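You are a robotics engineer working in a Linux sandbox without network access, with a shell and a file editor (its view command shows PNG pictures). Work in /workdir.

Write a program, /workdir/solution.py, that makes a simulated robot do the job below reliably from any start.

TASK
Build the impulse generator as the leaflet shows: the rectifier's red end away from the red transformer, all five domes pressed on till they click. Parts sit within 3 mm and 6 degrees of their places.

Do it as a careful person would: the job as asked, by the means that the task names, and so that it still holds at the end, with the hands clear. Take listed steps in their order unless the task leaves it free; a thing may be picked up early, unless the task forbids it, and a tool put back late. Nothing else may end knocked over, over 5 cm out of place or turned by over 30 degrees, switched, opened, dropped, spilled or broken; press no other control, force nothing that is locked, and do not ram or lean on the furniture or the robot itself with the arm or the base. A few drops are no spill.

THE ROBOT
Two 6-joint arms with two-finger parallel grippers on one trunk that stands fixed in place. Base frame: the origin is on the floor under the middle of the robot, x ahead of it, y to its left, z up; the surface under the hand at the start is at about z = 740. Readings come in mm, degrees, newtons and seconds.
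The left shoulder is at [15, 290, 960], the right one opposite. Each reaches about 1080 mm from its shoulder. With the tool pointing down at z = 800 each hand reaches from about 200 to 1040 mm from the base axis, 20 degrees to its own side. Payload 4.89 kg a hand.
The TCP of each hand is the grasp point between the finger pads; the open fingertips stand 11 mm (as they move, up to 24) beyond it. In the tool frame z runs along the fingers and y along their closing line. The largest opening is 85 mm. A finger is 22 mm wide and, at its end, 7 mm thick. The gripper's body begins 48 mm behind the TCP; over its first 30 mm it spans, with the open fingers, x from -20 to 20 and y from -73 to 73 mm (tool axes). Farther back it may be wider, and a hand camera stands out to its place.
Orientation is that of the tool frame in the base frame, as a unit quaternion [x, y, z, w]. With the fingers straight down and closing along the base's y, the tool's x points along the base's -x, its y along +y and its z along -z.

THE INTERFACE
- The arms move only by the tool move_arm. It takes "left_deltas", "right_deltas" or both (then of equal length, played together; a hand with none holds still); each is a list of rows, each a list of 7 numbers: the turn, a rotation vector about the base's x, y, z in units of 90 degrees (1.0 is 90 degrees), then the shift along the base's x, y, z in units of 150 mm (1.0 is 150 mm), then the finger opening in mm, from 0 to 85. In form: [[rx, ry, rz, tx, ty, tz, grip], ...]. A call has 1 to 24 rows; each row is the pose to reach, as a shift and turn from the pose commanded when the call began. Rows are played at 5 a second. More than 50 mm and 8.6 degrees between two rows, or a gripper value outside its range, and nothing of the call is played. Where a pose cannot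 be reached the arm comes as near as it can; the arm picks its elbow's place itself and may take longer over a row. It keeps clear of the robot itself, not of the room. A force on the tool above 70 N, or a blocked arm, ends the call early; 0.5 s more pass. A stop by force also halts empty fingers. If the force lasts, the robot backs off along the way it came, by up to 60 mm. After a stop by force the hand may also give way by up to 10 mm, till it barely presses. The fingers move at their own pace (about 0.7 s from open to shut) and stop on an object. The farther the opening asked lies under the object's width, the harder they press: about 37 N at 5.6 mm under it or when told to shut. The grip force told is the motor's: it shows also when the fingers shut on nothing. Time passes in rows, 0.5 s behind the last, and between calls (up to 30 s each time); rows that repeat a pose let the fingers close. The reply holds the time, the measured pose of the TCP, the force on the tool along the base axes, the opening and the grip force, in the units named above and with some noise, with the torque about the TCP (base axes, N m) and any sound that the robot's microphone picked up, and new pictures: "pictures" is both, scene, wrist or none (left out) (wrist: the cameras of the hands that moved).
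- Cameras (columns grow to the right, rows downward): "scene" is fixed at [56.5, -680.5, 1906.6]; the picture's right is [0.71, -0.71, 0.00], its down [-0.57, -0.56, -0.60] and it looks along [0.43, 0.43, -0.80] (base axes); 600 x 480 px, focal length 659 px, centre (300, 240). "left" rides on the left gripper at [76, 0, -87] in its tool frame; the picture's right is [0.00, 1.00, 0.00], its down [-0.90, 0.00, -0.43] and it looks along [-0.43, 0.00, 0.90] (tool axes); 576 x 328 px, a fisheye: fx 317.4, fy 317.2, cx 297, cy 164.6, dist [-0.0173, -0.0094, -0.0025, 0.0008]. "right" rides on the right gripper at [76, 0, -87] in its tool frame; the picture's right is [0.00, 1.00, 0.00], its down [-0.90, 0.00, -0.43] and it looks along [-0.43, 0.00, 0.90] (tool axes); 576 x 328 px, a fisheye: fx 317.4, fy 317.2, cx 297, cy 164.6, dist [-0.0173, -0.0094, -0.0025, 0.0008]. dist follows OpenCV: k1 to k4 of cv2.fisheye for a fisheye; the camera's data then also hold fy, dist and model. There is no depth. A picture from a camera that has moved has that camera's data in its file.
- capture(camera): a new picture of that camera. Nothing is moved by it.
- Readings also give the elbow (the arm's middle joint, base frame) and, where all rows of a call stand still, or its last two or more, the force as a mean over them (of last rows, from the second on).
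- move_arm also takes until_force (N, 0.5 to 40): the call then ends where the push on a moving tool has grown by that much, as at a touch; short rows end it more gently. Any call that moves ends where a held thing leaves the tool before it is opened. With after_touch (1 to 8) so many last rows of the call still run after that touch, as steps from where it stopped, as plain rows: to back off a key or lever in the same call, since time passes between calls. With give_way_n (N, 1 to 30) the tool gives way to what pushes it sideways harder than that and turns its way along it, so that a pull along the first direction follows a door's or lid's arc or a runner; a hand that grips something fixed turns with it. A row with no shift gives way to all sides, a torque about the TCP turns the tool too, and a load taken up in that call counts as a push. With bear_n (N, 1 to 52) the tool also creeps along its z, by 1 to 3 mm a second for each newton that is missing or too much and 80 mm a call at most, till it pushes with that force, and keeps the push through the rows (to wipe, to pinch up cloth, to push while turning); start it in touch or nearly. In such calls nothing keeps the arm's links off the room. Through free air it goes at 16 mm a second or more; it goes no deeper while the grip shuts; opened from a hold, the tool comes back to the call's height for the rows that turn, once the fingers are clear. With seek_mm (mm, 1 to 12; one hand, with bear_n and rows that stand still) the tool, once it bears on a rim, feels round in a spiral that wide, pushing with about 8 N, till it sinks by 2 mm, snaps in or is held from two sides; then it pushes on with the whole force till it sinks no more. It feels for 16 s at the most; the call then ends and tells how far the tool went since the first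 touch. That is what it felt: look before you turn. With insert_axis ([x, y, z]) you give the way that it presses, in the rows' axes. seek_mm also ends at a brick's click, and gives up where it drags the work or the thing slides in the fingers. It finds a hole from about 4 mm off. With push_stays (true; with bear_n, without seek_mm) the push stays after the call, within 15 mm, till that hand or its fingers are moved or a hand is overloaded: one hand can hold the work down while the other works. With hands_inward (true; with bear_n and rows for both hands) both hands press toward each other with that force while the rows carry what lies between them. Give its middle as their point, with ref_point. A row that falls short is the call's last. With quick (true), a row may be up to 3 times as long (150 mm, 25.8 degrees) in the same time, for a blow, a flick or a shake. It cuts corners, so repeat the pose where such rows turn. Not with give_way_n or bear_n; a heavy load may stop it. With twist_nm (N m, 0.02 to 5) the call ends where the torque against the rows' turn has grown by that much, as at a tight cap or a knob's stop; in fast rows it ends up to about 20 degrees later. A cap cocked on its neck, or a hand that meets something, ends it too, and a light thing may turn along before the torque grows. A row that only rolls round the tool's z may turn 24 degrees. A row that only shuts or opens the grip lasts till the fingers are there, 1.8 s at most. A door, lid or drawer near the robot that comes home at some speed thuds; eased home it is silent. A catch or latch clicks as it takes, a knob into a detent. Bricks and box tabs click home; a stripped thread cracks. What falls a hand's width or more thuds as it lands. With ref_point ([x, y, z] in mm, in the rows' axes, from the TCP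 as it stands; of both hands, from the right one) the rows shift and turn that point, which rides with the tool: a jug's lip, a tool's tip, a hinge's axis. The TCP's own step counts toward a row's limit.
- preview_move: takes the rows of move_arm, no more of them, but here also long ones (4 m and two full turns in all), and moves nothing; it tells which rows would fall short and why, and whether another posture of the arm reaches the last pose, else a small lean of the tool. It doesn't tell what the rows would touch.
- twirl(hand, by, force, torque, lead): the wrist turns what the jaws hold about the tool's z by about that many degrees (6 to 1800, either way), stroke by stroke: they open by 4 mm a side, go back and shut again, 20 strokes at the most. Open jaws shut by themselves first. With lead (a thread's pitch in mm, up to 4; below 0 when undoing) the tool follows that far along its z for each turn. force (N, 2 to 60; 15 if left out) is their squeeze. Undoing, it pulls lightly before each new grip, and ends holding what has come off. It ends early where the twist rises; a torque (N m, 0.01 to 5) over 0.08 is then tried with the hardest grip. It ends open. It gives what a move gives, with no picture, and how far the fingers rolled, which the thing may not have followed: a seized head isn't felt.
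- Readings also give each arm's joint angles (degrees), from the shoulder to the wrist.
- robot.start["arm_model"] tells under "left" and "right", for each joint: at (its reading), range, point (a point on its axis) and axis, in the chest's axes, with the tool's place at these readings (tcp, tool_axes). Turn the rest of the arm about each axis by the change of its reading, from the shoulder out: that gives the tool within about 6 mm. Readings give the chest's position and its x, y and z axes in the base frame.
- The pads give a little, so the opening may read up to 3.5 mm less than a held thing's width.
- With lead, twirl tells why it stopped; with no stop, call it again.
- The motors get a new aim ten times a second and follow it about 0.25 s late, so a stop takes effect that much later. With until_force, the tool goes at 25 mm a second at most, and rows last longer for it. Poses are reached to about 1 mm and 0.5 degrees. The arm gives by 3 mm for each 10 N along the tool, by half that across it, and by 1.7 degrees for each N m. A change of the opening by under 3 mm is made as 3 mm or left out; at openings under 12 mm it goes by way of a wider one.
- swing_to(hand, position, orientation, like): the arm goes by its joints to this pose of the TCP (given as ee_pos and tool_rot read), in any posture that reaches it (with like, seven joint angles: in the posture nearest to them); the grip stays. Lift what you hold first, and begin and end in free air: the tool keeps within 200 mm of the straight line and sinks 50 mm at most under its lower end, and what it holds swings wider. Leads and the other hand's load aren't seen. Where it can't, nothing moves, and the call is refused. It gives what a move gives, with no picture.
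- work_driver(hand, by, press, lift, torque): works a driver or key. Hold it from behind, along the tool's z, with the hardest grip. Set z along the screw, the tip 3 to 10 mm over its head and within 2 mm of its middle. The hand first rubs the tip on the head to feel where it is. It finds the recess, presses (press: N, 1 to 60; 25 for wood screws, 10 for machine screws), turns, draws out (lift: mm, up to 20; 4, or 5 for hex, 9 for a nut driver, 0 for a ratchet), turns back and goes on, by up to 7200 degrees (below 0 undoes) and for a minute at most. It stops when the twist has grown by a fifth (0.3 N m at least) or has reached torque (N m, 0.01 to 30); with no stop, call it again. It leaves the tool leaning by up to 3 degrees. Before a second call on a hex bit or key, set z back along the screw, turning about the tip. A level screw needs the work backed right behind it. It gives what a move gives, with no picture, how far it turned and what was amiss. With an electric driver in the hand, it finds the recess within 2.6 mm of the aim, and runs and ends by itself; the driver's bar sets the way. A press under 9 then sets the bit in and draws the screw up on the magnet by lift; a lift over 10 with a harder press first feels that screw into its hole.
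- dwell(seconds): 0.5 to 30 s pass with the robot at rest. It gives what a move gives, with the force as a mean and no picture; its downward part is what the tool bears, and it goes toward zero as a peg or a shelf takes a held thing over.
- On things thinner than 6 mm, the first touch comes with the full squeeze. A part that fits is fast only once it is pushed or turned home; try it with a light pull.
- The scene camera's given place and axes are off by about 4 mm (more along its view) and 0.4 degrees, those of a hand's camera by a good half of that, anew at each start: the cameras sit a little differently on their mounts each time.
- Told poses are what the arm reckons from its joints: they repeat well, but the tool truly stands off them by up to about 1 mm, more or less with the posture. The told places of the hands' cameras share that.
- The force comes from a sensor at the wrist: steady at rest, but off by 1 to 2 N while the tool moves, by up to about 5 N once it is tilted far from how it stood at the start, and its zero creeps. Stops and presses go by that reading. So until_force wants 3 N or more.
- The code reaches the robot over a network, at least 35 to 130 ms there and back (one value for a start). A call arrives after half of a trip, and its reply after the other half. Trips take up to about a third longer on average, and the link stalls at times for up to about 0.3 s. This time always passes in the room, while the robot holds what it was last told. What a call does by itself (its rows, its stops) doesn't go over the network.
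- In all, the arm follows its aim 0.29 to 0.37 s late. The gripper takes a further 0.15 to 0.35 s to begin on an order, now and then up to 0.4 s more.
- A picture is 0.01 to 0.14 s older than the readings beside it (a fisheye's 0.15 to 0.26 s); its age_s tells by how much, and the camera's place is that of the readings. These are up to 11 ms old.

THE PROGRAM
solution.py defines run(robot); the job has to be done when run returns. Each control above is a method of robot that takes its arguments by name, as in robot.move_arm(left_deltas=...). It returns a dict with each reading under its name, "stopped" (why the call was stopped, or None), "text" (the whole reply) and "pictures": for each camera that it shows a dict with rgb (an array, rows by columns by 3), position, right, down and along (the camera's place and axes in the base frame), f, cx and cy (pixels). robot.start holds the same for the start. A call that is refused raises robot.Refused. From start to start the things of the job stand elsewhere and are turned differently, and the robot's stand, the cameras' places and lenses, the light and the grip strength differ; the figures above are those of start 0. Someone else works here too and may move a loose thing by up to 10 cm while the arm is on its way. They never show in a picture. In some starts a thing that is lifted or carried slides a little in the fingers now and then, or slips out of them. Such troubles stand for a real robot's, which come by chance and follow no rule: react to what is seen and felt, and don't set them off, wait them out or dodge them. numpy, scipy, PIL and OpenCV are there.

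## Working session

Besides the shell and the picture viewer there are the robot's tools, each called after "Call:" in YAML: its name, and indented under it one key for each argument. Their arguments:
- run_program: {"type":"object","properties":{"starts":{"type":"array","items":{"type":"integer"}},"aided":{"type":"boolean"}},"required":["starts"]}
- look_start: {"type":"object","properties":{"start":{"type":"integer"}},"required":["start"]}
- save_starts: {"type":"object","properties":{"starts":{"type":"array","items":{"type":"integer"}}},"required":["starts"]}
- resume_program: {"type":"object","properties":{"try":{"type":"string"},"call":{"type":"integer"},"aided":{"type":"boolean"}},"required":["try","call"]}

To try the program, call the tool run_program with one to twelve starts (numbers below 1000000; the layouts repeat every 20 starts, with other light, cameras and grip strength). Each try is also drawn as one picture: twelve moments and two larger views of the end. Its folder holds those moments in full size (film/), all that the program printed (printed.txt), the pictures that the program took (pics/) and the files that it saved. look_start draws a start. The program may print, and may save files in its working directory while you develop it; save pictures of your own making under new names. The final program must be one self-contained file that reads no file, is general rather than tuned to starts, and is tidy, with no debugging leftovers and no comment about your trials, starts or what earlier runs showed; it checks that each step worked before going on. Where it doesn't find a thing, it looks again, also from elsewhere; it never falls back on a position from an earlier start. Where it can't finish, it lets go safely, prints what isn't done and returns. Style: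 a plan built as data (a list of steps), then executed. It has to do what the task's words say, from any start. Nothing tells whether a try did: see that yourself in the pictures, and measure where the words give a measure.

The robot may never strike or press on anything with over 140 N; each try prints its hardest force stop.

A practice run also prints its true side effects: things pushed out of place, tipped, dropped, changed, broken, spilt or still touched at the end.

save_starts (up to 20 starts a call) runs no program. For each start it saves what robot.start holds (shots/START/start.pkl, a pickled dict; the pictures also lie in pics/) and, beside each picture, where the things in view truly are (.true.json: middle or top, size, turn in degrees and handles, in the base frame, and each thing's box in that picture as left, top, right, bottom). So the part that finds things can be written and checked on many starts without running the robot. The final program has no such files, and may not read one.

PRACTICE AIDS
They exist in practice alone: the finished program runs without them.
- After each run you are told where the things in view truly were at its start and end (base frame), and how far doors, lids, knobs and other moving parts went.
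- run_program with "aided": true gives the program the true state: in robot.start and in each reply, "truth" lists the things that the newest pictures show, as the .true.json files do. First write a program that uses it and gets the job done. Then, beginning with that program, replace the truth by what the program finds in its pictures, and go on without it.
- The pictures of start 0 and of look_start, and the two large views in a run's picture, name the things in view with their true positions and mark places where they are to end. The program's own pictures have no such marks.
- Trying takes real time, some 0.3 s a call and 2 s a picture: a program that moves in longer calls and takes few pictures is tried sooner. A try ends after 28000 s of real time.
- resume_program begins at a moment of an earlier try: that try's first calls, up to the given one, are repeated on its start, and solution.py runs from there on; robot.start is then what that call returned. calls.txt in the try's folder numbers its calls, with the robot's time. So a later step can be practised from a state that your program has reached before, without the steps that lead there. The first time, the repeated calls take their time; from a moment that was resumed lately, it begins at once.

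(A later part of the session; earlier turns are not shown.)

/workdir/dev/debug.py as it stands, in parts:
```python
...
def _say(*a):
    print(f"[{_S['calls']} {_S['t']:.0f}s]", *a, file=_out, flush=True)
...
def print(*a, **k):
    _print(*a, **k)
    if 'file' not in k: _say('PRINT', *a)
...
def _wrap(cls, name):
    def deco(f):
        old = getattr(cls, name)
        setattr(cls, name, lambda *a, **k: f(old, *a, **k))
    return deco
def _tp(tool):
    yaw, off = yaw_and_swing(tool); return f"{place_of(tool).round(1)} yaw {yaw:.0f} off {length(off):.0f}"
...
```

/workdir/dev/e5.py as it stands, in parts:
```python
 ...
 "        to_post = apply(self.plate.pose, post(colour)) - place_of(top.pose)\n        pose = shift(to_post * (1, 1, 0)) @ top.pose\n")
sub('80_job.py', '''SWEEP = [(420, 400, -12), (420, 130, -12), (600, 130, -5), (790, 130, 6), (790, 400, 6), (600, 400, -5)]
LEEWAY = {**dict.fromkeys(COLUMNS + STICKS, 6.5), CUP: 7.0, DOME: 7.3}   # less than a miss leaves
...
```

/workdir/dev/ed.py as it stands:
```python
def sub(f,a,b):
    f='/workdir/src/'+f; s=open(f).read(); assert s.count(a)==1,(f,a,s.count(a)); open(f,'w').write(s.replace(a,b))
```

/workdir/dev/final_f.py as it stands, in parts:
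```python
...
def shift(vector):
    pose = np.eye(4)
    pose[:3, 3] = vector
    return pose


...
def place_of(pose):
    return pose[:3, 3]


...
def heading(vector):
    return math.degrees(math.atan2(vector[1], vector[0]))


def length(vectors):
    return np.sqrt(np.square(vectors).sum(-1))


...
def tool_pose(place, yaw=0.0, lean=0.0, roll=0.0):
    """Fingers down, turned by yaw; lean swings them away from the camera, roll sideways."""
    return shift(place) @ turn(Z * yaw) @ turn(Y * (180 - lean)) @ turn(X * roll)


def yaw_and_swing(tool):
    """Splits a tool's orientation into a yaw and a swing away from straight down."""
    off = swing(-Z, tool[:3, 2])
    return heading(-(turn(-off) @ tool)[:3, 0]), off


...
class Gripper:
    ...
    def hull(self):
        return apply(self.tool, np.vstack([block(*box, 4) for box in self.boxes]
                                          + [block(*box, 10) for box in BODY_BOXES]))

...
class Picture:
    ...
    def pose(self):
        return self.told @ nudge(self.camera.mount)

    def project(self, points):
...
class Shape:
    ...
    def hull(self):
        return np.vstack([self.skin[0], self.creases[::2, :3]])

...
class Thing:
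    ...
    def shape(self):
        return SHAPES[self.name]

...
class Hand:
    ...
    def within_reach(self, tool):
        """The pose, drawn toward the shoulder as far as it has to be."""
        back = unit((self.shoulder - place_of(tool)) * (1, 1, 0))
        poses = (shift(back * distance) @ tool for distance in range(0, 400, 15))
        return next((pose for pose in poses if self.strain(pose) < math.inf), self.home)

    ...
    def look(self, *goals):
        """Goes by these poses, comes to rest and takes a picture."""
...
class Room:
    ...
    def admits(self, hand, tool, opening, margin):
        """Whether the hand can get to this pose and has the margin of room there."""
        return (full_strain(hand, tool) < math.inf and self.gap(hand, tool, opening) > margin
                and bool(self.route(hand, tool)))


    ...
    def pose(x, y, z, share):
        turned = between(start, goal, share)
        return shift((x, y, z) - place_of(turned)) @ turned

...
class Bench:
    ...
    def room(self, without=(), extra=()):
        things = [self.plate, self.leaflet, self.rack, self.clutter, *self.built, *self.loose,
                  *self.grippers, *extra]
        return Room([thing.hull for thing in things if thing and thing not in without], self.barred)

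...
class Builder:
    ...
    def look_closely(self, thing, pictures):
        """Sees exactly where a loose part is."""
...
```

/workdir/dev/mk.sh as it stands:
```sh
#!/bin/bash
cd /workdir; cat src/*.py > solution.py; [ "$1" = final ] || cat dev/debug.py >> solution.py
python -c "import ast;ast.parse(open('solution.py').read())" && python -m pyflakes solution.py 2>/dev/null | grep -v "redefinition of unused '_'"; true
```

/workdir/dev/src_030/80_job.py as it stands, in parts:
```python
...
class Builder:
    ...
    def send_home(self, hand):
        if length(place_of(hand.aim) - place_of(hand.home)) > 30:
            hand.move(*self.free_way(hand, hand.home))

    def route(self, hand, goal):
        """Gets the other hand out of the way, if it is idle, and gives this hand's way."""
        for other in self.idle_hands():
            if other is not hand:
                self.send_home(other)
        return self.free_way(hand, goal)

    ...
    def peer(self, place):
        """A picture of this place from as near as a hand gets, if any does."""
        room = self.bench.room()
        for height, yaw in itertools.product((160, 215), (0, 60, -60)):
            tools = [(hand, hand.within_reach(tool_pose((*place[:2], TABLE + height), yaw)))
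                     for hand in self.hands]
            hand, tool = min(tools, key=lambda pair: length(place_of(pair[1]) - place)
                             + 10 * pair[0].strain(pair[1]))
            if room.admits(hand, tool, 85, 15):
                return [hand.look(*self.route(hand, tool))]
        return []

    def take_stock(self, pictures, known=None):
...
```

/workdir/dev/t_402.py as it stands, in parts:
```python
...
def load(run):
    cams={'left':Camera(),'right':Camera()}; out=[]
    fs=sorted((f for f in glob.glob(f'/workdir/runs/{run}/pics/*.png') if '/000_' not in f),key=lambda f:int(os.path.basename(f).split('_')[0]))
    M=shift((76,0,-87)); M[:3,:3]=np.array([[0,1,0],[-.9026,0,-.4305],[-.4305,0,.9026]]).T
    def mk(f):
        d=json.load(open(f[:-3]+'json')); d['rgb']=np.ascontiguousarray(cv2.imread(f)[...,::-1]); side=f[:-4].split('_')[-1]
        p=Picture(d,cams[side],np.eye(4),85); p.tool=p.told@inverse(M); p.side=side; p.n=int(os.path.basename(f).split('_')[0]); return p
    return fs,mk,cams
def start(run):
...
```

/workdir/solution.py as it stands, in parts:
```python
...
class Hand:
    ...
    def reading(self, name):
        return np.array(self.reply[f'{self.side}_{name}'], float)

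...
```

View /workdir/runs/030_start438/film.png

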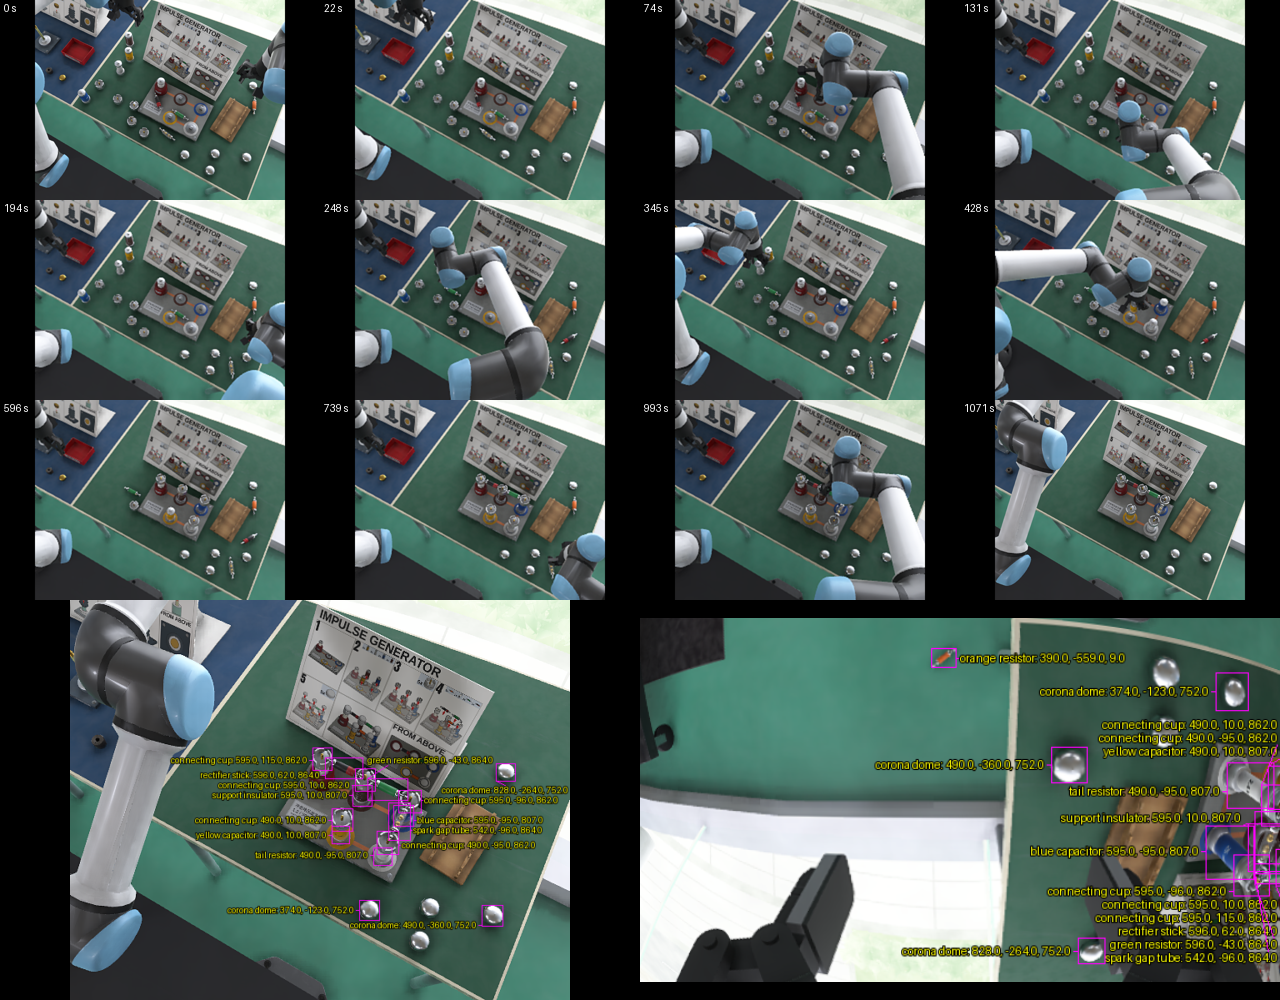

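```bash
cd /workdir/dev; python - <<'E'
from ed import sub
sub('80_job.py','''                return [hand.look(*self.route(hand, tool))]
        return []
''','''                picture = hand.look(*self.route(hand, tool))
                self.send_home(hand)
                return [picture]
        return []
''')
E
cat > t_438.py <<'E'
from t_402 import *
b,B,P,fs,mk=start('030_start438'); B.loose=[]; h=b.hands[0]; room=B.room()
for xy in ((938,443),(926,351)):
    tool=tool_pose((*xy,955)); h.aim=h.home; a=room.admits(h,tool,85,15); h.aim=tool; print(xy,'from home',a,'way home',len(room.route(h,h.home)))
bad=n=0
for h in b.hands:
    for x in range(360,1060,50):
        for y in range(-400,641,40):
            for z in (900,955):
                tool=h.within_reach(tool_pose((x,y,z))); h.aim=h.home
                if room.admits(h,tool,85,15):
                    n+=1; h.aim=shift(np.random.randn(3)*.6)@tool
                    if not room.route(h,h.home): bad+=1; print('stuck',h.side,place_of(tool).round())
print(bad,n)
E
python t_438.py
```

```text
(938, 443) from home False way home 3
(926, 351) from home False way home 0
0 1016
```

```bash
cd /workdir; bash dev/mk.sh final; python dev/lint.py; awk 'length>100' src/*.py; cp solution.py dev/final_g.py; cp -r src dev/src_031; diff dev/final_f.py solution.py
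```

```text
unused globals set()
unused methods set()
unused attrs set()
unused in hides {'eye'}
1805c1805,1807
<                 return [hand.look(*self.route(hand, tool))]
---
>                 picture = hand.look(*self.route(hand, tool))
>                 self.send_home(hand)
>                 return [picture]
```

Call:
run_program:
  starts: [442,443,444,445,446,447,448,449]

```text
start 442: the program ran to its end; ended at 1228 s after 532 calls; force stops 0; side effects: none; picture: runs/031_start442/film.png
truly, at the start (base frame, mm): support insulator middle [504.0, 311.0, 787.0], turned 62.0 degrees; blue capacitor middle [546.0, 224.0, 787.0], turned -112.0 degrees; tail resistor middle [434.0, 206.0, 787.0], turned 126.0 degrees; yellow capacitor middle [740.0, 367.0, 787.0], turned 41.0 degrees; connecting cup middle [443.0, -43.0, 757.0], turned 25.0 degrees; connecting cup middle [543.0, 146.0, 757.0], turned 143.0 degrees; connecting cup middle [691.0, 267.0, 757.0], turned -93.0 degrees; connecting cup middle [772.0, 206.0, 757.0], turned -53.0 degrees; connecting cup middle [433.0, 295.0, 757.0], turned -6.0 degrees; rectifier stick middle [582.0, -233.0, 763.0], turned 137.0 degrees; green resistor middle [421.0, -250.0, 749.0], turned 77.0 degrees; spark gap tube middle [509.0, -141.0, 763.0], turned -31.0 degrees; orange resistor middle [658.0, -478.0, 749.0], turned -84.0 degrees; corona dome middle [875.0, -417.0, 752.0], turned -32.0 degrees; corona dome middle [497.0, -449.0, 752.0], turned 172.0 degrees; corona dome middle [799.0, -433.0, 752.0], turned -127.0 degrees
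truly, at the end (base frame, mm): support insulator middle [645.0, -90.0, 807.0], turned 1.0 degrees; blue capacitor middle [645.0, -196.0, 807.0], turned -180.0 degrees; tail resistor middle [540.0, -195.0, 807.0], turned 91.0 degrees; yellow capacitor middle [540.0, -90.0, 807.0], turned 1.0 degrees; connecting cup middle [645.0, 15.0, 862.0], turned 0.0 degrees; connecting cup middle [645.0, -195.0, 862.0], turned 91.0 degrees; connecting cup middle [540.0, -90.0, 862.0], turned -90.0 degrees; connecting cup middle [645.0, -90.0, 862.0], turned -90.0 degrees; connecting cup middle [540.0, -195.0, 862.0], turned -91.0 degrees; rectifier stick middle [645.0, -37.0, 864.0], turned -90.0 degrees; green resistor middle [645.0, -143.0, 864.0], turned 90.0 degrees; spark gap tube middle [592.0, -196.0, 864.0], turned 0.0 degrees; orange resistor middle [540.0, -143.0, 864.0], turned 90.0 degrees; corona dome middle [540.0, -90.0, 883.0], turned -92.0 degrees; corona dome middle [645.0, -90.0, 883.0], turned -109.0 degrees; corona dome middle [540.0, -195.0, 883.0], turned -87.0 degrees
fit the spark gap tube at blue and white: the fingers missed the spark gap tube
The impulse generator is built.

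start 443: the program ran to its end; ended at 1369 s after 566 calls; force stops 0; side effects: none; picture: runs/031_start443/film.png
truly, at the start (base frame, mm): support insulator middle [548.0, 124.0, 787.0], turned 92.0 degrees; blue capacitor middle [579.0, 249.0, 787.0], turned -101.0 degrees; tail resistor middle [373.0, 24.0, 787.0], turned -76.0 degrees; yellow capacitor middle [438.0, 184.0, 787.0], turned 108.0 degrees; connecting cup middle [389.0, -194.0, 757.0], turned 170.0 degrees; connecting cup middle [649.0, 53.0, 757.0], turned 167.0 degrees; connecting cup middle [477.0, 61.0, 757.0], turned 94.0 degrees; connecting cup middle [656.0, 175.0, 757.0], turned 109.0 degrees; connecting cup middle [457.0, 275.0, 757.0], turned -115.0 degrees; rectifier stick middle [553.0, -277.0, 763.0], turned 110.0 degrees; green resistor middle [624.0, -107.0, 763.0], turned 113.0 degrees; spark gap tube middle [555.0, -547.0, 749.0], turned -166.0 degrees; orange resistor middle [449.0, -405.0, 749.0], turned 88.0 degrees; corona dome middle [448.0, -514.0, 752.0], turned -37.0 degrees; corona dome middle [823.0, -453.0, 752.0], turned -84.0 degrees; corona dome middle [394.0, -363.0, 752.0], turned -143.0 degrees
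truly, at the end (base frame, mm): support insulator middle [595.0, -140.0, 807.0], turned 90.0 degrees; blue capacitor middle [595.0, -245.0, 807.0], turned -180.0 degrees; tail resistor middle [490.0, -245.0, 807.0], turned -90.0 degrees; yellow capacitor middle [490.0, -140.0, 807.0], turned 88.0 degrees; connecting cup middle [595.0, -35.0, 862.0], turned -180.0 degrees; connecting cup middle [490.0, -140.0, 862.0], turned -180.0 degrees; connecting cup middle [595.0, -140.0, 862.0], turned 90.0 degrees; connecting cup middle [596.0, -245.0, 862.0], turned 90.0 degrees; connecting cup middle [490.0, -245.0, 862.0], turned 180.0 degrees; rectifier stick middle [596.0, -89.0, 864.0], turned -90.0 degrees; green resistor middle [596.0, -193.0, 864.0], turned 90.0 degrees; spark gap tube middle [543.0, -246.0, 864.0], turned -180.0 degrees; orange resistor middle [490.0, -193.0, 864.0], turned -90.0 degrees; corona dome middle [595.0, -140.0, 883.0], turned 52.0 degrees; corona dome middle [596.0, -245.0, 883.0], turned -94.0 degrees; corona dome middle [490.0, -140.0, 883.0], turned -78.0 degrees
fit the corona dome at white: the right arm was stopped: stopped in row 9 (right hand): the held thing left the tool; the commanded pose is now the measured one
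The impulse generator is built.

start 444: the program ran to its end; ended at 1328 s after 597 calls; force stops 0; side effects: none; picture: runs/031_start444/film.png
truly, at the start (base frame, mm): support insulator middle [812.0, 6.0, 787.0], turned -128.0 degrees; blue capacitor middle [672.0, 390.0, 787.0], turned 129.0 degrees; tail resistor middle [556.0, 209.0, 787.0], turned 38.0 degrees; yellow capacitor middle [576.0, 24.0, 787.0], turned 146.0 degrees; connecting cup middle [558.0, -54.0, 757.0], turned 99.0 degrees; connecting cup middle [542.0, 120.0, 757.0], turned -143.0 degrees; connecting cup middle [779.0, 223.0, 757.0], turned -13.0 degrees; connecting cup middle [563.0, 321.0, 757.0], turned 96.0 degrees; connecting cup middle [667.0, 248.0, 757.0], turned -36.0 degrees; rectifier stick middle [718.0, -160.0, 749.0], turned -8.0 degrees; green resistor middle [663.0, -326.0, 749.0], turned 178.0 degrees; spark gap tube middle [794.0, -246.0, 766.0], turned -90.0 degrees; orange resistor middle [692.0, -45.0, 763.0], turned 78.0 degrees; corona dome middle [803.0, -350.0, 752.0], turned -140.0 degrees; corona dome middle [572.0, -196.0, 752.0], turned 110.0 degrees; corona dome middle [531.0, -295.0, 752.0], turned -161.0 degrees
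truly, at the end (base frame, mm): support insulator middle [745.0, 10.0, 807.0], turned -92.0 degrees; blue capacitor middle [745.0, -96.0, 807.0], turned 90.0 degrees; tail resistor middle [640.0, -95.0, 807.0], turned -1.0 degrees; yellow capacitor middle [640.0, 10.0, 807.0], turned -179.0 degrees; connecting cup middle [745.0, 10.0, 862.0], turned 89.0 degrees; connecting cup middle [745.0, -96.0, 862.0], turned -179.0 degrees; connecting cup middle [640.0, 10.0, 862.0], turned 0.0 degrees; connecting cup middle [745.0, 115.0, 862.0], turned 91.0 degrees; connecting cup middle [640.0, -96.0, 862.0], turned -90.0 degrees; rectifier stick middle [718.0, -160.0, 749.0], turned -8.0 degrees; green resistor middle [663.0, -326.0, 749.0], turned 178.0 degrees; spark gap tube middle [531.0, -135.0, 749.0], turned -150.0 degrees; orange resistor middle [782.0, 304.0, 749.0], turned 180.0 degrees; corona dome middle [803.0, -350.0, 752.0], turned -140.0 degrees; corona dome middle [572.0, -196.0, 752.0], turned 110.0 degrees; corona dome middle [531.0, -295.0, 752.0], turned -161.0 degrees
fit the support insulator at brown: the fingers met something on their way to the rectifier stick
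fit the support insulator at brown: the fingers met something on their way to the rectifier stick
fit the support insulator at brown: the fingers met something on their way to the rectifier stick
fit the rectifier stick at red and brown: the rectifier stick cannot be gripped
fit the rectifier stick at red and brown: the rectifier stick cannot be gripped
fit the rectifier stick at red and brown: the rectifier stick cannot be gripped
fit the rectifier stick at red and brown: the rectifier stick cannot be gripped
fit the rectifier stick at red and brown: the rectifier stick cannot be gripped
fit the rectifier stick at red and brown: the rectifier stick cannot be gripped
fit the rectifier stick at red and brown: the rectifier stick cannot be gripped
fit the rectifier stick at red and brown: the rectifier stick cannot be gripped
fit the rectifier stick at red and brown: the rectifier stick cannot be gripped
fit the rectifier stick at red and brown: the rectifier stick cannot be gripped
Stopping: the step was tried ten times. Not done:
  fit the rectifier stick at red and brown
  fit the green resistor at brown and blue
  fit the spark gap tube at blue and white
  fit the orange resistor at white and yellow
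  fit the corona dome at red
  press the corona dome at red
  fit the corona dome at brown
  press the corona dome at brown
  fit the corona dome at blue
  press the corona dome at blue
  fit the corona dome at white
  press the corona dome at white
  fit the corona dome at yellow
  press the corona dome at yellow

start 445: the program ran to its end; ended at 2824 s after 1032 calls; force stops 0; side effects: imp dome1 is still touched; picture: runs/031_start445/film.png
truly, at the start (base frame, mm): support insulator middle [465.0, 179.0, 787.0], turned 154.0 degrees; blue capacitor middle [630.0, 176.0, 787.0], turned -110.0 degrees; tail resistor middle [603.0, 303.0, 787.0], turned 171.0 degrees; yellow capacitor middle [602.0, 89.0, 787.0], turned 32.0 degrees; connecting cup middle [373.0, 0.0, 757.0], turned 175.0 degrees; connecting cup middle [732.0, 207.0, 757.0], turned -19.0 degrees; connecting cup middle [436.0, 286.0, 757.0], turned -167.0 degrees; connecting cup middle [358.0, 141.0, 757.0], turned -178.0 degrees; connecting cup middle [545.0, 185.0, 757.0], turned 85.0 degrees; rectifier stick middle [653.0, -61.0, 759.0], turned -163.0 degrees; green resistor middle [519.0, -235.0, 763.0], turned -20.0 degrees; spark gap tube middle [616.0, -464.0, 749.0], turned -23.0 degrees; orange resistor middle [408.0, -300.0, 749.0], turned -47.0 degrees; corona dome middle [434.0, -385.0, 752.0], turned 155.0 degrees; corona dome middle [751.0, -385.0, 752.0], turned -17.0 degrees; corona dome middle [397.0, -460.0, 752.0], turned -93.0 degrees
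truly, at the end (base frame, mm): support insulator middle [595.0, -90.0, 807.0], turned 89.0 degrees; blue capacitor middle [595.0, -195.0, 807.0], turned 179.0 degrees; tail resistor middle [490.0, -195.0, 807.0], turned 88.0 degrees; yellow capacitor middle [490.0, -90.0, 807.0], turned 1.0 degrees; connecting cup middle [595.0, -90.0, 862.0], turned -180.0 degrees; connecting cup middle [490.0, -195.0, 862.0], turned -91.0 degrees; connecting cup middle [490.0, -90.0, 862.0], turned 90.0 degrees; connecting cup middle [595.0, 15.0, 862.0], turned -180.0 degrees; connecting cup middle [595.0, -195.0, 862.0], turned 90.0 degrees; rectifier stick middle [595.0, -38.0, 864.0], turned -90.0 degrees; green resistor middle [596.0, -142.0, 864.0], turned 90.0 degrees; spark gap tube middle [543.0, -196.0, 864.0], turned 0.0 degrees; orange resistor middle [490.0, -142.0, 864.0], turned 90.0 degrees; corona dome middle [595.0, 15.0, 883.0], turned -160.0 degrees; corona dome middle [-65.0, -152.0, 62.0], turned -175.0 degrees; corona dome middle [490.0, -195.0, 883.0], turned 26.0 degrees
fit the connecting cup at blue: the left arm was stopped: stopped in row 8 (left hand): the held thing left the tool; the commanded pose is now the measured one
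fit the connecting cup at white: the left arm was stopped: stopped in row 22 (left hand): the held thing left the tool; the commanded pose is now the measured one
fit the corona dome at white: the right arm was stopped: stopped in row 18 (right hand): the held thing left the tool; the commanded pose is now the measured one
press the corona dome at yellow: the dome did not click
press the corona dome at yellow: the corona dome is not where it was
press the corona dome at yellow: the corona dome cannot be gripped
press the corona dome at yellow: the corona dome cannot be gripped
press the corona dome at yellow: the corona dome cannot be gripped
press the corona dome at yellow: the corona dome cannot be gripped
press the corona dome at yellow: the corona dome is not where it was
press the corona dome at yellow: the corona dome cannot be gripped
press the corona dome at yellow: the corona dome cannot be gripped
press the corona dome at yellow: the corona dome cannot be gripped
Stopping: the step was tried ten times. Not done:
  press the corona dome at yellow

start 446: the program ran to its end; ended at 1520 s after 601 calls; force stops 0; side effects: none; picture: runs/031_start446/film.png
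truly, at the start (base frame, mm): support insulator middle [488.0, 161.0, 787.0], turned 30.0 degrees; blue capacitor middle [640.0, 449.0, 787.0], turned -174.0 degrees; tail resistor middle [835.0, 403.0, 787.0], turned 110.0 degrees; yellow capacitor middle [774.0, 239.0, 787.0], turned -21.0 degrees; connecting cup middle [567.0, 390.0, 757.0], turned 129.0 degrees; connecting cup middle [656.0, 354.0, 757.0], turned 51.0 degrees; connecting cup middle [491.0, 282.0, 757.0], turned 9.0 degrees; connecting cup middle [480.0, 94.0, 757.0], turned -93.0 degrees; connecting cup middle [577.0, 239.0, 757.0], turned -121.0 degrees; rectifier stick middle [476.0, -68.0, 749.0], turned 113.0 degrees; green resistor middle [560.0, -228.0, 749.0], turned 82.0 degrees; spark gap tube middle [657.0, -134.0, 763.0], turned -124.0 degrees; orange resistor middle [734.0, -70.0, 763.0], turned 121.0 degrees; corona dome middle [793.0, -373.0, 752.0], turned -85.0 degrees; corona dome middle [505.0, -395.0, 752.0], turned 29.0 degrees; corona dome middle [608.0, -373.0, 752.0], turned 164.0 degrees
truly, at the end (base frame, mm): support insulator middle [695.0, 10.0, 807.0], turned 0.0 degrees; blue capacitor middle [695.0, -95.0, 807.0], turned -179.0 degrees; tail resistor middle [590.0, -95.0, 807.0], turned 89.0 degrees; yellow capacitor middle [590.0, 10.0, 807.0], turned -91.0 degrees; connecting cup middle [695.0, 10.0, 862.0], turned 90.0 degrees; connecting cup middle [590.0, -95.0, 862.0], turned 0.0 degrees; connecting cup middle [695.0, 115.0, 862.0], turned 0.0 degrees; connecting cup middle [695.0, -95.0, 862.0], turned -90.0 degrees; connecting cup middle [590.0, 10.0, 862.0], turned 179.0 degrees; rectifier stick middle [696.0, 63.0, 864.0], turned -90.0 degrees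; green resistor middle [695.0, -43.0, 864.0], turned 90.0 degrees; spark gap tube middle [643.0, -95.0, 864.0], turned 180.0 degrees; orange resistor middle [590.0, -44.0, 864.0], turned 90.0 degrees; corona dome middle [590.0, -95.0, 883.0], turned -55.0 degrees; corona dome middle [695.0, 115.0, 883.0], turned 69.0 degrees; corona dome middle [695.0, -95.0, 883.0], turned -167.0 degrees
fit the support insulator at brown: the left arm was stopped: stopped in row 9 (left hand): the held thing left the tool; the commanded pose is now the measured one
fit the connecting cup at red: the left arm was stopped: stopped in row 5 (left hand): the held thing left the tool; the commanded pose is now the measured one
fit the connecting cup at white: the fingers missed the connecting cup
The impulse generator is built.

start 447: the program ran to its end; ended at 1071 s after 469 calls; force stops 0; side effects: none; picture: runs/031_start447/film.png
truly, at the start (base frame, mm): support insulator middle [568.0, 271.0, 787.0], turned 155.0 degrees; blue capacitor middle [768.0, 475.0, 787.0], turned -128.0 degrees; tail resistor middle [575.0, 469.0, 787.0], turned -24.0 degrees; yellow capacitor middle [480.0, 489.0, 787.0], turned -76.0 degrees; connecting cup middle [760.0, 306.0, 757.0], turned -33.0 degrees; connecting cup middle [682.0, 268.0, 757.0], turned 74.0 degrees; connecting cup middle [444.0, 52.0, 757.0], turned 177.0 degrees; connecting cup middle [410.0, 304.0, 757.0], turned 144.0 degrees; connecting cup middle [512.0, 402.0, 757.0], turned 15.0 degrees; rectifier stick middle [649.0, -122.0, 749.0], turned 175.0 degrees; green resistor middle [558.0, -291.0, 749.0], turned 144.0 degrees; spark gap tube middle [721.0, 98.0, 749.0], turned -56.0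 degrees; orange resistor middle [710.0, -264.0, 749.0], turned -180.0 degrees; corona dome middle [441.0, -137.0, 752.0], turned 16.0 degrees; corona dome middle [831.0, -275.0, 752.0], turned 81.0 degrees; corona dome middle [449.0, -208.0, 752.0], turned 170.0 degrees
truly, at the end (base frame, mm): support insulator middle [645.0, 60.0, 807.0], turned 90.0 degrees; blue capacitor middle [645.0, -45.0, 807.0], turned 180.0 degrees; tail resistor middle [540.0, -45.0, 807.0], turned -89.0 degrees; yellow capacitor middle [540.0, 60.0, 807.0], turned -89.0 degrees; connecting cup middle [541.0, 60.0, 862.0], turned 1.0 degrees; connecting cup middle [540.0, -45.0, 862.0], turned -2.0 degrees; connecting cup middle [645.0, 59.0, 862.0], turned -179.0 degrees; connecting cup middle [645.0, -45.0, 862.0], turned 90.0 degrees; connecting cup middle [645.0, 165.0, 862.0], turned 1.0 degrees; rectifier stick middle [645.0, 111.0, 864.0], turned -90.0 degrees; green resistor middle [646.0, 7.0, 864.0], turned -90.0 degrees; spark gap tube middle [593.0, -46.0, 864.0], turned -180.0 degrees; orange resistor middle [541.0, 7.0, 864.0], turned -90.0 degrees; corona dome middle [645.0, -45.0, 883.0], turned 6.0 degrees; corona dome middle [541.0, 60.0, 883.0], turned 131.0 degrees; corona dome middle [540.0, -45.0, 883.0], turned -170.0 degrees
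The impulse generator is built.

start 448: the program ran to its end; ended at 1164 s after 497 calls; force stops 0; side effects: none; picture: runs/031_start448/film.png
truly, at the start (base frame, mm): support insulator middle [808.0, 218.0, 787.0], turned -57.0 degrees; blue capacitor middle [554.0, 287.0, 787.0], turned -159.0 degrees; tail resistor middle [500.0, 113.0, 787.0], turned -55.0 degrees; yellow capacitor middle [446.0, -32.0, 787.0], turned -105.0 degrees; connecting cup middle [786.0, 145.0, 757.0], turned -109.0 degrees; connecting cup middle [703.0, 146.0, 757.0], turned -128.0 degrees; connecting cup middle [425.0, 125.0, 757.0], turned 28.0 degrees; connecting cup middle [706.0, 72.0, 757.0], turned 13.0 degrees; connecting cup middle [603.0, 159.0, 757.0], turned 148.0 degrees; rectifier stick middle [678.0, -562.0, 749.0], turned 165.0 degrees; green resistor middle [557.0, -206.0, 763.0], turned -175.0 degrees; spark gap tube middle [759.0, -125.0, 749.0], turned 94.0 degrees; orange resistor middle [419.0, -218.0, 749.0], turned 125.0 degrees; corona dome middle [854.0, -446.0, 752.0], turned -35.0 degrees; corona dome middle [506.0, -330.0, 752.0], turned 8.0 degrees; corona dome middle [380.0, -469.0, 752.0], turned 104.0 degrees
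truly, at the end (base frame, mm): support insulator middle [645.0, -140.0, 807.0], turned -90.0 degrees; blue capacitor middle [645.0, -245.0, 807.0], turned 179.0 degrees; tail resistor middle [540.0, -245.0, 807.0], turned -90.0 degrees; yellow capacitor middle [540.0, -140.0, 807.0], turned -89.0 degrees; connecting cup middle [540.0, -140.0, 862.0], turned -91.0 degrees; connecting cup middle [645.0, -245.0, 862.0], turned 179.0 degrees; connecting cup middle [645.0, -35.0, 862.0], turned 2.0 degrees; connecting cup middle [540.0, -245.0, 862.0], turned 0.0 degrees; connecting cup middle [645.0, -140.0, 862.0], turned 91.0 degrees; rectifier stick middle [646.0, -88.0, 864.0], turned -90.0 degrees; green resistor middle [645.0, -193.0, 864.0], turned -90.0 degrees; spark gap tube middle [594.0, -245.0, 864.0], turned 0.0 degrees; orange resistor middle [540.0, -193.0, 864.0], turned 90.0 degrees; corona dome middle [645.0, -245.0, 883.0], turned -34.0 degrees; corona dome middle [540.0, -245.0, 883.0], turned 58.0 degrees; corona dome middle [540.0, -140.0, 883.0], turned 154.0 degrees
fit the connecting cup at brown: the fingers met something on their way to the connecting cup
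The impulse generator is built.

start 449: the program ran to its end; ended at 1207 s after 516 calls; force stops 0; side effects: none; picture: runs/031_start449/film.png
truly, at the start (base frame, mm): support insulator middle [786.0, -138.0, 787.0], turned -105.0 degrees; blue capacitor middle [502.0, 258.0, 787.0], turned 41.0 degrees; tail resistor middle [766.0, 34.0, 787.0], turned -162.0 degrees; yellow capacitor middle [487.0, 170.0, 787.0], turned 141.0 degrees; connecting cup middle [469.0, -54.0, 757.0], turned 156.0 degrees; connecting cup middle [660.0, 102.0, 757.0], turned -161.0 degrees; connecting cup middle [469.0, 53.0, 757.0], turned -57.0 degrees; connecting cup middle [549.0, 90.0, 757.0], turned -87.0 degrees; connecting cup middle [609.0, 286.0, 757.0], turned -157.0 degrees; rectifier stick middle [715.0, -390.0, 766.0], turned -90.0 degrees; green resistor middle [713.0, -532.0, 749.0], turned -93.0 degrees; spark gap tube middle [539.0, -329.0, 749.0], turned -6.0 degrees; orange resistor middle [652.0, -237.0, 763.0], turned -104.0 degrees; corona dome middle [948.0, -486.0, 752.0], turned 22.0 degrees; corona dome middle [862.0, -378.0, 752.0], turned -39.0 degrees; corona dome middle [543.0, -459.0, 752.0], turned -56.0 degrees
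truly, at the end (base frame, mm): support insulator middle [695.0, -140.0, 807.0], turned -90.0 degrees; blue capacitor middle [695.0, -245.0, 807.0], turned 0.0 degrees; tail resistor middle [590.0, -245.0, 807.0], turned 180.0 degrees; yellow capacitor middle [590.0, -140.0, 807.0], turned 89.0 degrees; connecting cup middle [590.0, -140.0, 862.0], turned 180.0 degrees; connecting cup middle [695.0, -245.0, 862.0], turned 180.0 degrees; connecting cup middle [695.0, -140.0, 862.0], turned -90.0 degrees; connecting cup middle [590.0, -246.0, 862.0], turned -90.0 degrees; connecting cup middle [695.0, -35.0, 862.0], turned -180.0 degrees; rectifier stick middle [695.0, -88.0, 864.0], turned -90.0 degrees; green resistor middle [695.0, -193.0, 864.0], turned 90.0 degrees; spark gap tube middle [643.0, -246.0, 864.0], turned 0.0 degrees; orange resistor middle [590.0, -193.0, 864.0], turned -90.0 degrees; corona dome middle [590.0, -140.0, 883.0], turned 43.0 degrees; corona dome middle [590.0, -246.0, 883.0], turned -29.0 degrees; corona dome middle [695.0, -140.0, 883.0], turned 14.0 degrees
fit the green resistor at brown and blue: the right arm was stopped: stopped in row 14 (right hand): the held thing left the tool; the commanded pose is now the measured one
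The impulse generator is built.
```

```bash
cd /workdir/dev; cat > t_444.py <<'E'
from t_402 import *
b,B,P,fs,mk=start('031_start444'); ims=[]
print(B.table, place_of(B.plate.pose), place_of(B.leaflet.pose),heading(B.leaflet.pose[:3,0]),B.rack and (place_of(B.rack.pose),heading(B.rack.pose[:3,0])))
N={int(os.path.basename(f).split('_')[0]):f for f in fs}
print([(n,N[n][-9:-4][-4:],place_of(mk(N[n]).tool).round().tolist(),round(yaw_and_swing(mk(N[n]).tool)[0]),yaw_and_swing(mk(N[n]).tool)[1].round().tolist()) for n in N if length(place_of(mk(N[n]).tool)[:2]-(718,-160))<50 and mk(N[n]).tool[2,3]<1000])
ns=[n for n in N if length(place_of(mk(N[n]).tool)[:2]-(718,-160))<50 and mk(N[n]).tool[2,3]<1000]
t=[t for t in B.loose if t.name=='rectifier stick'][0]; print(t.middle,t.pose[:3,2])
ps=[mk(N[n]) for n in ns[:2]]
for p in ps: p.opening=27
b.look_closely(t,ps); print(t.middle,t.pose[:3,2])
out=[]
for p in ps:
    im=cv2.resize(np.ascontiguousarray(p.data['rgb'][...,::-1]),None,fx=2,fy=2)
    for th,c in ((B.rack,(255,0,255)),(t,(0,255,255))):
        if th:
            for u in p.project(th.hull[::2])*2+.5:
                if 0<=u[0]<im.shape[1] and 0<=u[1]<im.shape[0]: im[int(u[1]),int(u[0])]=c
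    out.append(im[:,270:900])
cv2.imwrite('/workdir/pics/m.png',np.hstack(out))
E
python t_444.py
```

```text
[[ 477. -418.]
 [1107.  440.]] [694.50803771  10.52966862 754.        ] [872.82205787  49.02644245 740.        ] -0.6744529014537541 (array([ 716.32377352, -245.95504767,  740.        ]), 0.35408853544685975)
[(83, 'ight', [719.0, -142.0, 885.0], 81, [-1.0, 0.0, 0.0]), (86, 'ight', [735.0, -160.0, 884.0], -9, [0.0, 1.0, -0.0]), (125, 'ight', [720.0, -142.0, 885.0], 81, [-1.0, 1.0, 0.0]), (127, 'ight', [736.0, -161.0, 884.0], -9, [0.0, 1.0, -0.0]), (179, 'ight', [718.0, -142.0, 884.0], 81, [0.0, -0.0, 0.0]), (181, 'ight', [735.0, -160.0, 885.0], -9, [-0.0, -0.0, 0.0])]
[ 717.79253976 -159.31227482  749.35552357] [ 0.98866878 -0.15010872  0.00118983]
[ 717.59653501 -159.34310416  749.        ] [ 0.98904103 -0.14764093  0.        ]
```

View /workdir/pics/m.png

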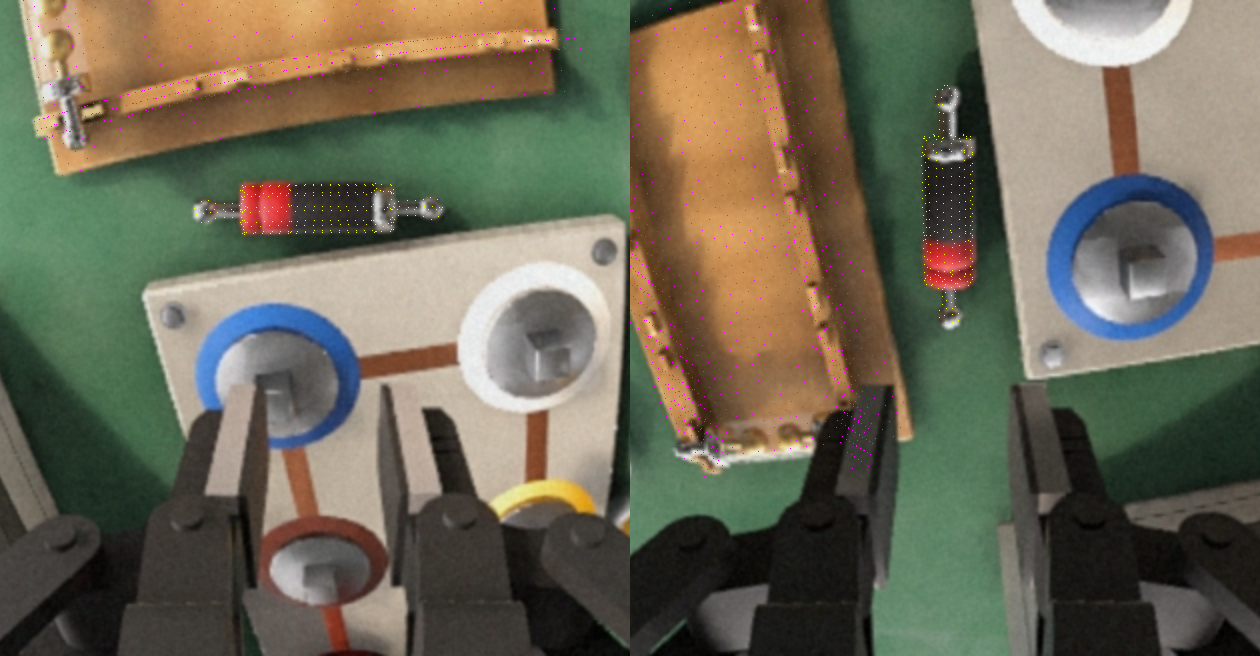

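```bash
cd /workdir; sed -n 95,187p src/00_base.py; bash dev/mk.sh; cat >> solution.py <<'E'
PLAN = PLAN[:1]
@_wrap(Hand, 'feel')
def _(old, h, goal, force, step):
    a = h.aim; r = old(h, goal, force, step)
    if not h.load: _say('FEEL', r, _tp(a), '->', _tp(goal), 'now', _tp(h.tool), 'grip', h.grip, h.opening, h.reading('wrist_force'), h.reading('moment'))
    if r and not h.load: h.robot.capture(camera=h.side)
    return r
E
```

```text
    return np.minimum(points - corners[0], corners[1] - points).min(-1)


def wrap(angle, period=360):
    return (angle + period / 2) % period - period / 2


def swing(start, end):
    """The rotation vector of the least turn from one unit vector to another."""
    axis = cross(start, end)
    axis = axis if axis.any() else 1e-9 * X
    return unit(axis) * math.degrees(math.atan2(length(axis), start @ end))


def tool_pose(place, yaw=0.0, lean=0.0, roll=0.0):
    """Fingers down, turned by yaw; lean swings them away from the camera, roll sideways."""
    return shift(place) @ turn(Z * yaw) @ turn(Y * (180 - lean)) @ turn(X * roll)


def yaw_and_swing(tool):
    """Splits a tool's orientation into a yaw and a swing away from straight down."""
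    off = swing(-Z, tool[:3, 2])
    return heading(-(turn(-off) @ tool)[:3, 0]), off


def between(start, end, share):
    """A tool pose on the way between two; the yaw never goes round the back."""
    (yaw0, off0), (yaw1, off1) = yaw_and_swing(start), yaw_and_swing(end)
    place = place_of(start) + share * (place_of(end) - place_of(start))
    off = off0 + share * (off1 - off0)
    return shift(place) @ turn(off) @ tool_pose((0, 0, 0), yaw0 + share * (yaw1 - yaw0))


def turn_between(start, end):
    """How far the tool turns on that way."""
    return length(np.r_[yaw_and_swing(end)] - np.r_[yaw_and_swing(start)])


def fingertip(opening):
    """How far the fingertips stand beyond the TCP."""
    return float(np.interp(opening, (18, 30, 42, 60, 85), (24, 23.3, 22.1, 18.8, 10.6)))


def finger_boxes(opening, closed=None):
    """The fingers and their links as boxes (low corner, high corner) in the tool frame.

    With closed, the boxes hold all that the fingers sweep between the two openings.
    """
    closed = opening if closed is None else closed
    inner, outer, tip = closed / 2, opening / 2, fingertip(closed)
    one_side = [((-11, inner, tip - 32), (11, outer + 7.5, tip)),
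                ((-14, inner, tip - 44), (14, outer + 18, tip - 32)),
                ((-20, inner, -50), (20, outer + 32, tip - 44)),
                ((-20, 0, -95), (20, max(62, outer + 32), -43))]
    boxes = np.array(one_side, float)
    mirrored = boxes.copy()
    mirrored[:, :, 1] = -boxes[:, ::-1, 1]
    return np.concatenate([boxes, mirrored])


def block(low, high, spacing):
    """Points that fill a box, its faces included."""
    steps = [np.linspace(a, b, math.ceil((b - a) / spacing) + 1) for a, b in zip(low, high)]
    return np.array(list(itertools.product(*steps)))


BODY_BOXES = np.array([((-32, -42, -100), (32, 42, -60)), ((-60, -44, -200), (44, 44, -90)),
                       ((44, -24, -125), (105, 24, -66))], float)


class Gripper:
    """A gripper as it stands, which hides things and is in the way."""
    name = 'gripper'

    def __init__(self, tool, opening):
        self.tool, self.boxes = tool, finger_boxes(opening)

    @cached_property
    def hull(self):
        return apply(self.tool, np.vstack([block(*box, 4) for box in self.boxes]
                                          + [block(*box, 10) for box in BODY_BOXES]))

    def hides(self, points, eye):
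        to_tool = inverse(self.tool)
        eye = apply(to_tool, eye)
        rays, hidden = apply(to_tool, points) - eye + 1e-9, np.zeros(len(points), bool)
        for low, high in self.boxes:
            first, second = (low - 0.7 - eye) / rays, (high + 0.7 - eye) / rays
            enter, leave = np.minimum(first, second).max(1), np.maximum(first, second).min(1)
            hidden |= enter < np.minimum(leave, 1)
        return hidden
```

Call:
run_program:
  starts: [444]
  aided: true

```text
start 444: the program ran to its end; ended at 546 s after 224 calls; force stops 0; side effects: none; picture: runs/032_start444/film.png
truly, at the start (base frame, mm): support insulator middle [812.0, 6.0, 787.0], turned -128.0 degrees; blue capacitor middle [672.0, 390.0, 787.0], turned 129.0 degrees; tail resistor middle [556.0, 209.0, 787.0], turned 38.0 degrees; yellow capacitor middle [576.0, 24.0, 787.0], turned 146.0 degrees; connecting cup middle [558.0, -54.0, 757.0], turned 99.0 degrees; connecting cup middle [542.0, 120.0, 757.0], turned -143.0 degrees; connecting cup middle [779.0, 223.0, 757.0], turned -13.0 degrees; connecting cup middle [563.0, 321.0, 757.0], turned 96.0 degrees; connecting cup middle [667.0, 248.0, 757.0], turned -36.0 degrees; rectifier stick middle [718.0, -160.0, 749.0], turned -8.0 degrees; green resistor middle [663.0, -326.0, 749.0], turned 178.0 degrees; spark gap tube middle [794.0, -246.0, 766.0], turned -90.0 degrees; orange resistor middle [692.0, -45.0, 763.0], turned 78.0 degrees; corona dome middle [803.0, -350.0, 752.0], turned -140.0 degrees; corona dome middle [572.0, -196.0, 752.0], turned 110.0 degrees; corona dome middle [531.0, -295.0, 752.0], turned -161.0 degrees
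truly, at the end (base frame, mm): support insulator middle [745.0, 10.0, 807.0], turned -88.0 degrees; blue capacitor middle [672.0, 390.0, 787.0], turned 129.0 degrees; tail resistor middle [556.0, 209.0, 787.0], turned 38.0 degrees; yellow capacitor middle [576.0, 24.0, 787.0], turned 146.0 degrees; connecting cup middle [558.0, -54.0, 757.0], turned 99.0 degrees; connecting cup middle [542.0, 120.0, 757.0], turned -143.0 degrees; connecting cup middle [779.0, 223.0, 757.0], turned -13.0 degrees; connecting cup middle [563.0, 321.0, 757.0], turned 96.0 degrees; connecting cup middle [667.0, 248.0, 757.0], turned -36.0 degrees; rectifier stick middle [718.0, -160.0, 749.0], turned -8.0 degrees; green resistor middle [663.0, -326.0, 749.0], turned 178.0 degrees; spark gap tube middle [531.0, -135.0, 749.0], turned -150.0 degrees; orange resistor middle [783.0, 310.0, 749.0], turned 180.0 degrees; corona dome middle [803.0, -350.0, 752.0], turned -140.0 degrees; corona dome middle [572.0, -196.0, 752.0], turned 110.0 degrees; corona dome middle [531.0, -295.0, 752.0], turned -161.0 degrees
fit the support insulator at brown: the fingers met something on their way to the rectifier stick
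fit the support insulator at brown: the fingers met something on their way to the rectifier stick
fit the support insulator at brown: the fingers met something on their way to the rectifier stick
The impulse generator is built.
calls 224 time 545.6
```

```bash
cd /workdir; bash dev/mk.sh final; grep -v "stock" runs/032_start444/log.txt | cut -c1-250 | grep -i "FEEL\|rectif\|PRINT"; cd dev; cat > t_445.py <<'E'
from t_402 import *
fs,mk,cams=load('031_start445')
N={int(os.path.basename(f).split('_')[0]):f for f in fs}
print(' '.join(f"{n}{N[n][-9:-4].strip('_')[0]}{tuple(place_of(mk(N[n]).tool).round().astype(int).tolist())}" for n in N if 540<n<830 and abs(mk(N[n]).tool[2,3]-1050)>5))
E
python t_445.py
```

```text
[59 186s] FEEL False [690.9 -44.4 885. ] yaw -101 off 0 -> [690.9 -44.4 800. ] yaw -101 off 0 now [691.2 -44.4 799.9] yaw -101 off 0 grip 32.0 31.8 [0.4 0.  0.3] [0.02 0.03 0.02]
[60 188s] FEEL False [690.9 -44.4 800. ] yaw -101 off 0 -> [690.9 -44.4 780. ] yaw -101 off 0 now [691.5 -44.6 779.8] yaw -101 off 0 grip 32.0 31.8 [ 0.4  0.  -0.2] [0.01 0.06 0.  ]
[78 229s]   close rectifier stick [ 717.8 -159.1  749. ] moved 0.3 like 0.69 err [-0.2  0.9  0. ] yaw -0.6 tilt 0.0/0
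[80 237s] FEEL False [ 735.6 -161.8  885. ] yaw -9 off 0 -> [ 735.6 -161.8  786. ] yaw -9 off 0 now [ 735.6 -161.5  785.7] yaw -8 off 0 grip 23.0 23.1 [-0.7  0.   0.3] [-0.01 -0.09  0.03]
[81 239s] FEEL True [ 735.6 -161.8  786. ] yaw -9 off 0 -> [ 735.6 -161.8  766. ] yaw -9 off 0 now [ 735.7 -161.3  772.9] yaw -8 off 0 grip 23.0 23.1 [-0.9  0.1  1.2] [-0.04 -0.07  0.03]
[82 239s] PRINT fit the support insulator at brown: the fingers met something on their way to the rectifier stick
[83 241s] FEEL False [ 735.6 -161.8  772.9] yaw -9 off 0 -> [ 735.6 -161.8  792.9] yaw -9 off 0 now [ 735.3 -161.1  792.6] yaw -8 off 0 grip 23.0 23.1 [0.1 0.  0.4] [-0.02  0.02  0.  ]
[115 308s]   close rectifier stick [ 717.7 -159.1  749. ] moved 0.9 like 0.68 err [-0.3  0.9  0. ] yaw -0.7 tilt 0.0/0
[117 317s] FEEL False [ 735.5 -161.8  885. ] yaw -9 off 0 -> [ 735.5 -161.8  786. ] yaw -9 off 0 now [ 735.5 -162.   786. ] yaw -9 off 0 grip 23.0 22.4 [-0.6 -0.2 -0.1] [ 0.01 -0.08  0.01]
[118 319s] FEEL True [ 735.5 -161.8  786. ] yaw -9 off 0 -> [ 735.5 -161.8  766. ] yaw -9 off 0 now [ 735.7 -161.9  772.9] yaw -9 off 0 grip 23.0 22.4 [-0.1  0.1  0.6] [-0.02 -0.04  0.01]
[119 319s] PRINT fit the support insulator at brown: the fingers met something on their way to the rectifier stick
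[120 320s] FEEL False [ 735.5 -161.8  772.9] yaw -9 off 0 -> [ 735.5 -161.8  792.9] yaw -9 off 0 now [ 735.6 -162.   792.8] yaw -9 off 0 grip 23.0 22.4 [-0.7 -0.2 -0.4] [ 0.03 -0.1   0.01]
[152 391s]   close rectifier stick [ 717.7 -159.2  749. ] moved 0.6 like 0.65 err [-0.3  0.8  0. ] yaw -0.8 tilt 0.0/0
[154 400s] FEEL False [ 735.5 -162.   885. ] yaw -9 off 0 -> [ 735.5 -162.   786. ] yaw -9 off 0 now [ 735.3 -162.4  785.7] yaw -9 off 0 grip 23.0 23.1 [-0.4  0.   0. ] [-0.01 -0.05  0.01]
[155 402s] FEEL True [ 735.5 -162.   786. ] yaw -9 off 0 -> [ 735.5 -162.   766. ] yaw -9 off 0 now [ 735.6 -162.3  772.7] yaw -9 off 0 grip 23.0 23.1 [-1.  -0.4  1.1] [ 0.05 -0.06  0.03]
[156 402s] PRINT fit the support insulator at brown: the fingers met something on their way to the rectifier stick
[157 403s] FEEL False [ 735.5 -162.   772.7] yaw -9 off 0 -> [ 735.5 -162.   792.7] yaw -9 off 0 now [ 735.2 -162.3  792.8] yaw -9 off 0 grip 23.0 23.1 [-0.6 -0.1 -0.4] [ 0.   -0.07  0.01]
[185 445s]   no grip for rectifier stick
[191 476s] FEEL False [ 793.9 -244.7  885. ] yaw 90 off 2 -> [ 793.9 -244.7  802.2] yaw 90 off 2 now [ 793.2 -244.5  802.2] yaw 90 off 2 grip 32.0 31.8 [-0.4 -0.2 -0.2] [ 0.02 -0.06  0.02]
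[192 478s] FEEL False [ 793.9 -244.7  802.2] yaw 90 off 2 -> [ 793.9 -244.7  782.2] yaw 90 off 2 now [ 793.4 -244.5  782.2] yaw 90 off 2 grip 32.0 31.8 [-0.5 -0.2 -0.1] [ 0.   -0.07  0.03]
[204 501s]   no grip for rectifier stick
[209 516s] FEEL False [811.1   6.3 885. ] yaw -40 off 0 -> [811.1   6.3 835. ] yaw -40 off 0 now [811.3   6.1 834.7] yaw -40 off 0 grip 50.0 50.4 [ 0.3 -0.6 -0.3] [0.1  0.03 0.02]
[210 518s] FEEL False [811.1   6.3 835. ] yaw -40 off 0 -> [811.1   6.3 815. ] yaw -40 off 0 now [811.6   5.9 814.9] yaw -40 off 0 grip 50.0 50.4 [ 0.1 -0.3 -0.2] [0.05 0.01 0.01]
[222 540s] FEEL False [744.3  10.4 899.9] yaw -1 off 0 -> [744.3  10.4 919.9] yaw -1 off 0 now [744.6  10.2 919.9] yaw -1 off 0 grip 50.0 50.0 [ 0.  -0.5 -0.7] [ 0.07  0.   -0.01]
[224 546s] PRINT The impulse generator is built.
545r(610, -69, 939) 553r(594, -89, 962) 565l(384, -73, 886) 567l(385, -73, 887) 573l(613, -215, 942) 581l(597, -196, 965) 594r(750, -386, 884) 596r(750, -385, 885) 634r(617, -358, 900) 637l(925, 335, 956) 640l(911, 239, 956) 643l(497, 22, 901) 646r(396, -459, 884) 648r(398, -461, 884) 657r(513, -189, 940) 665r(489, -195, 963) 676r(621, -355, 884) 678r(623, -355, 884) 687r(512, -80, 941) 696r(485, -91, 962) 737r(489, -89, 899) 741l(498, 23, 901) 744r(619, -41, 954) 747l(916, 231, 956) 750r(496, -19, 900) 753l(495, 23, 887) 755l(496, 23, 886) 787r(490, -89, 900) 790r(621, -136, 954) 793r(620, -30, 954) 796l(497, 21, 902) 826r(490, -88, 900) 829l(926, 325, 956)
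```

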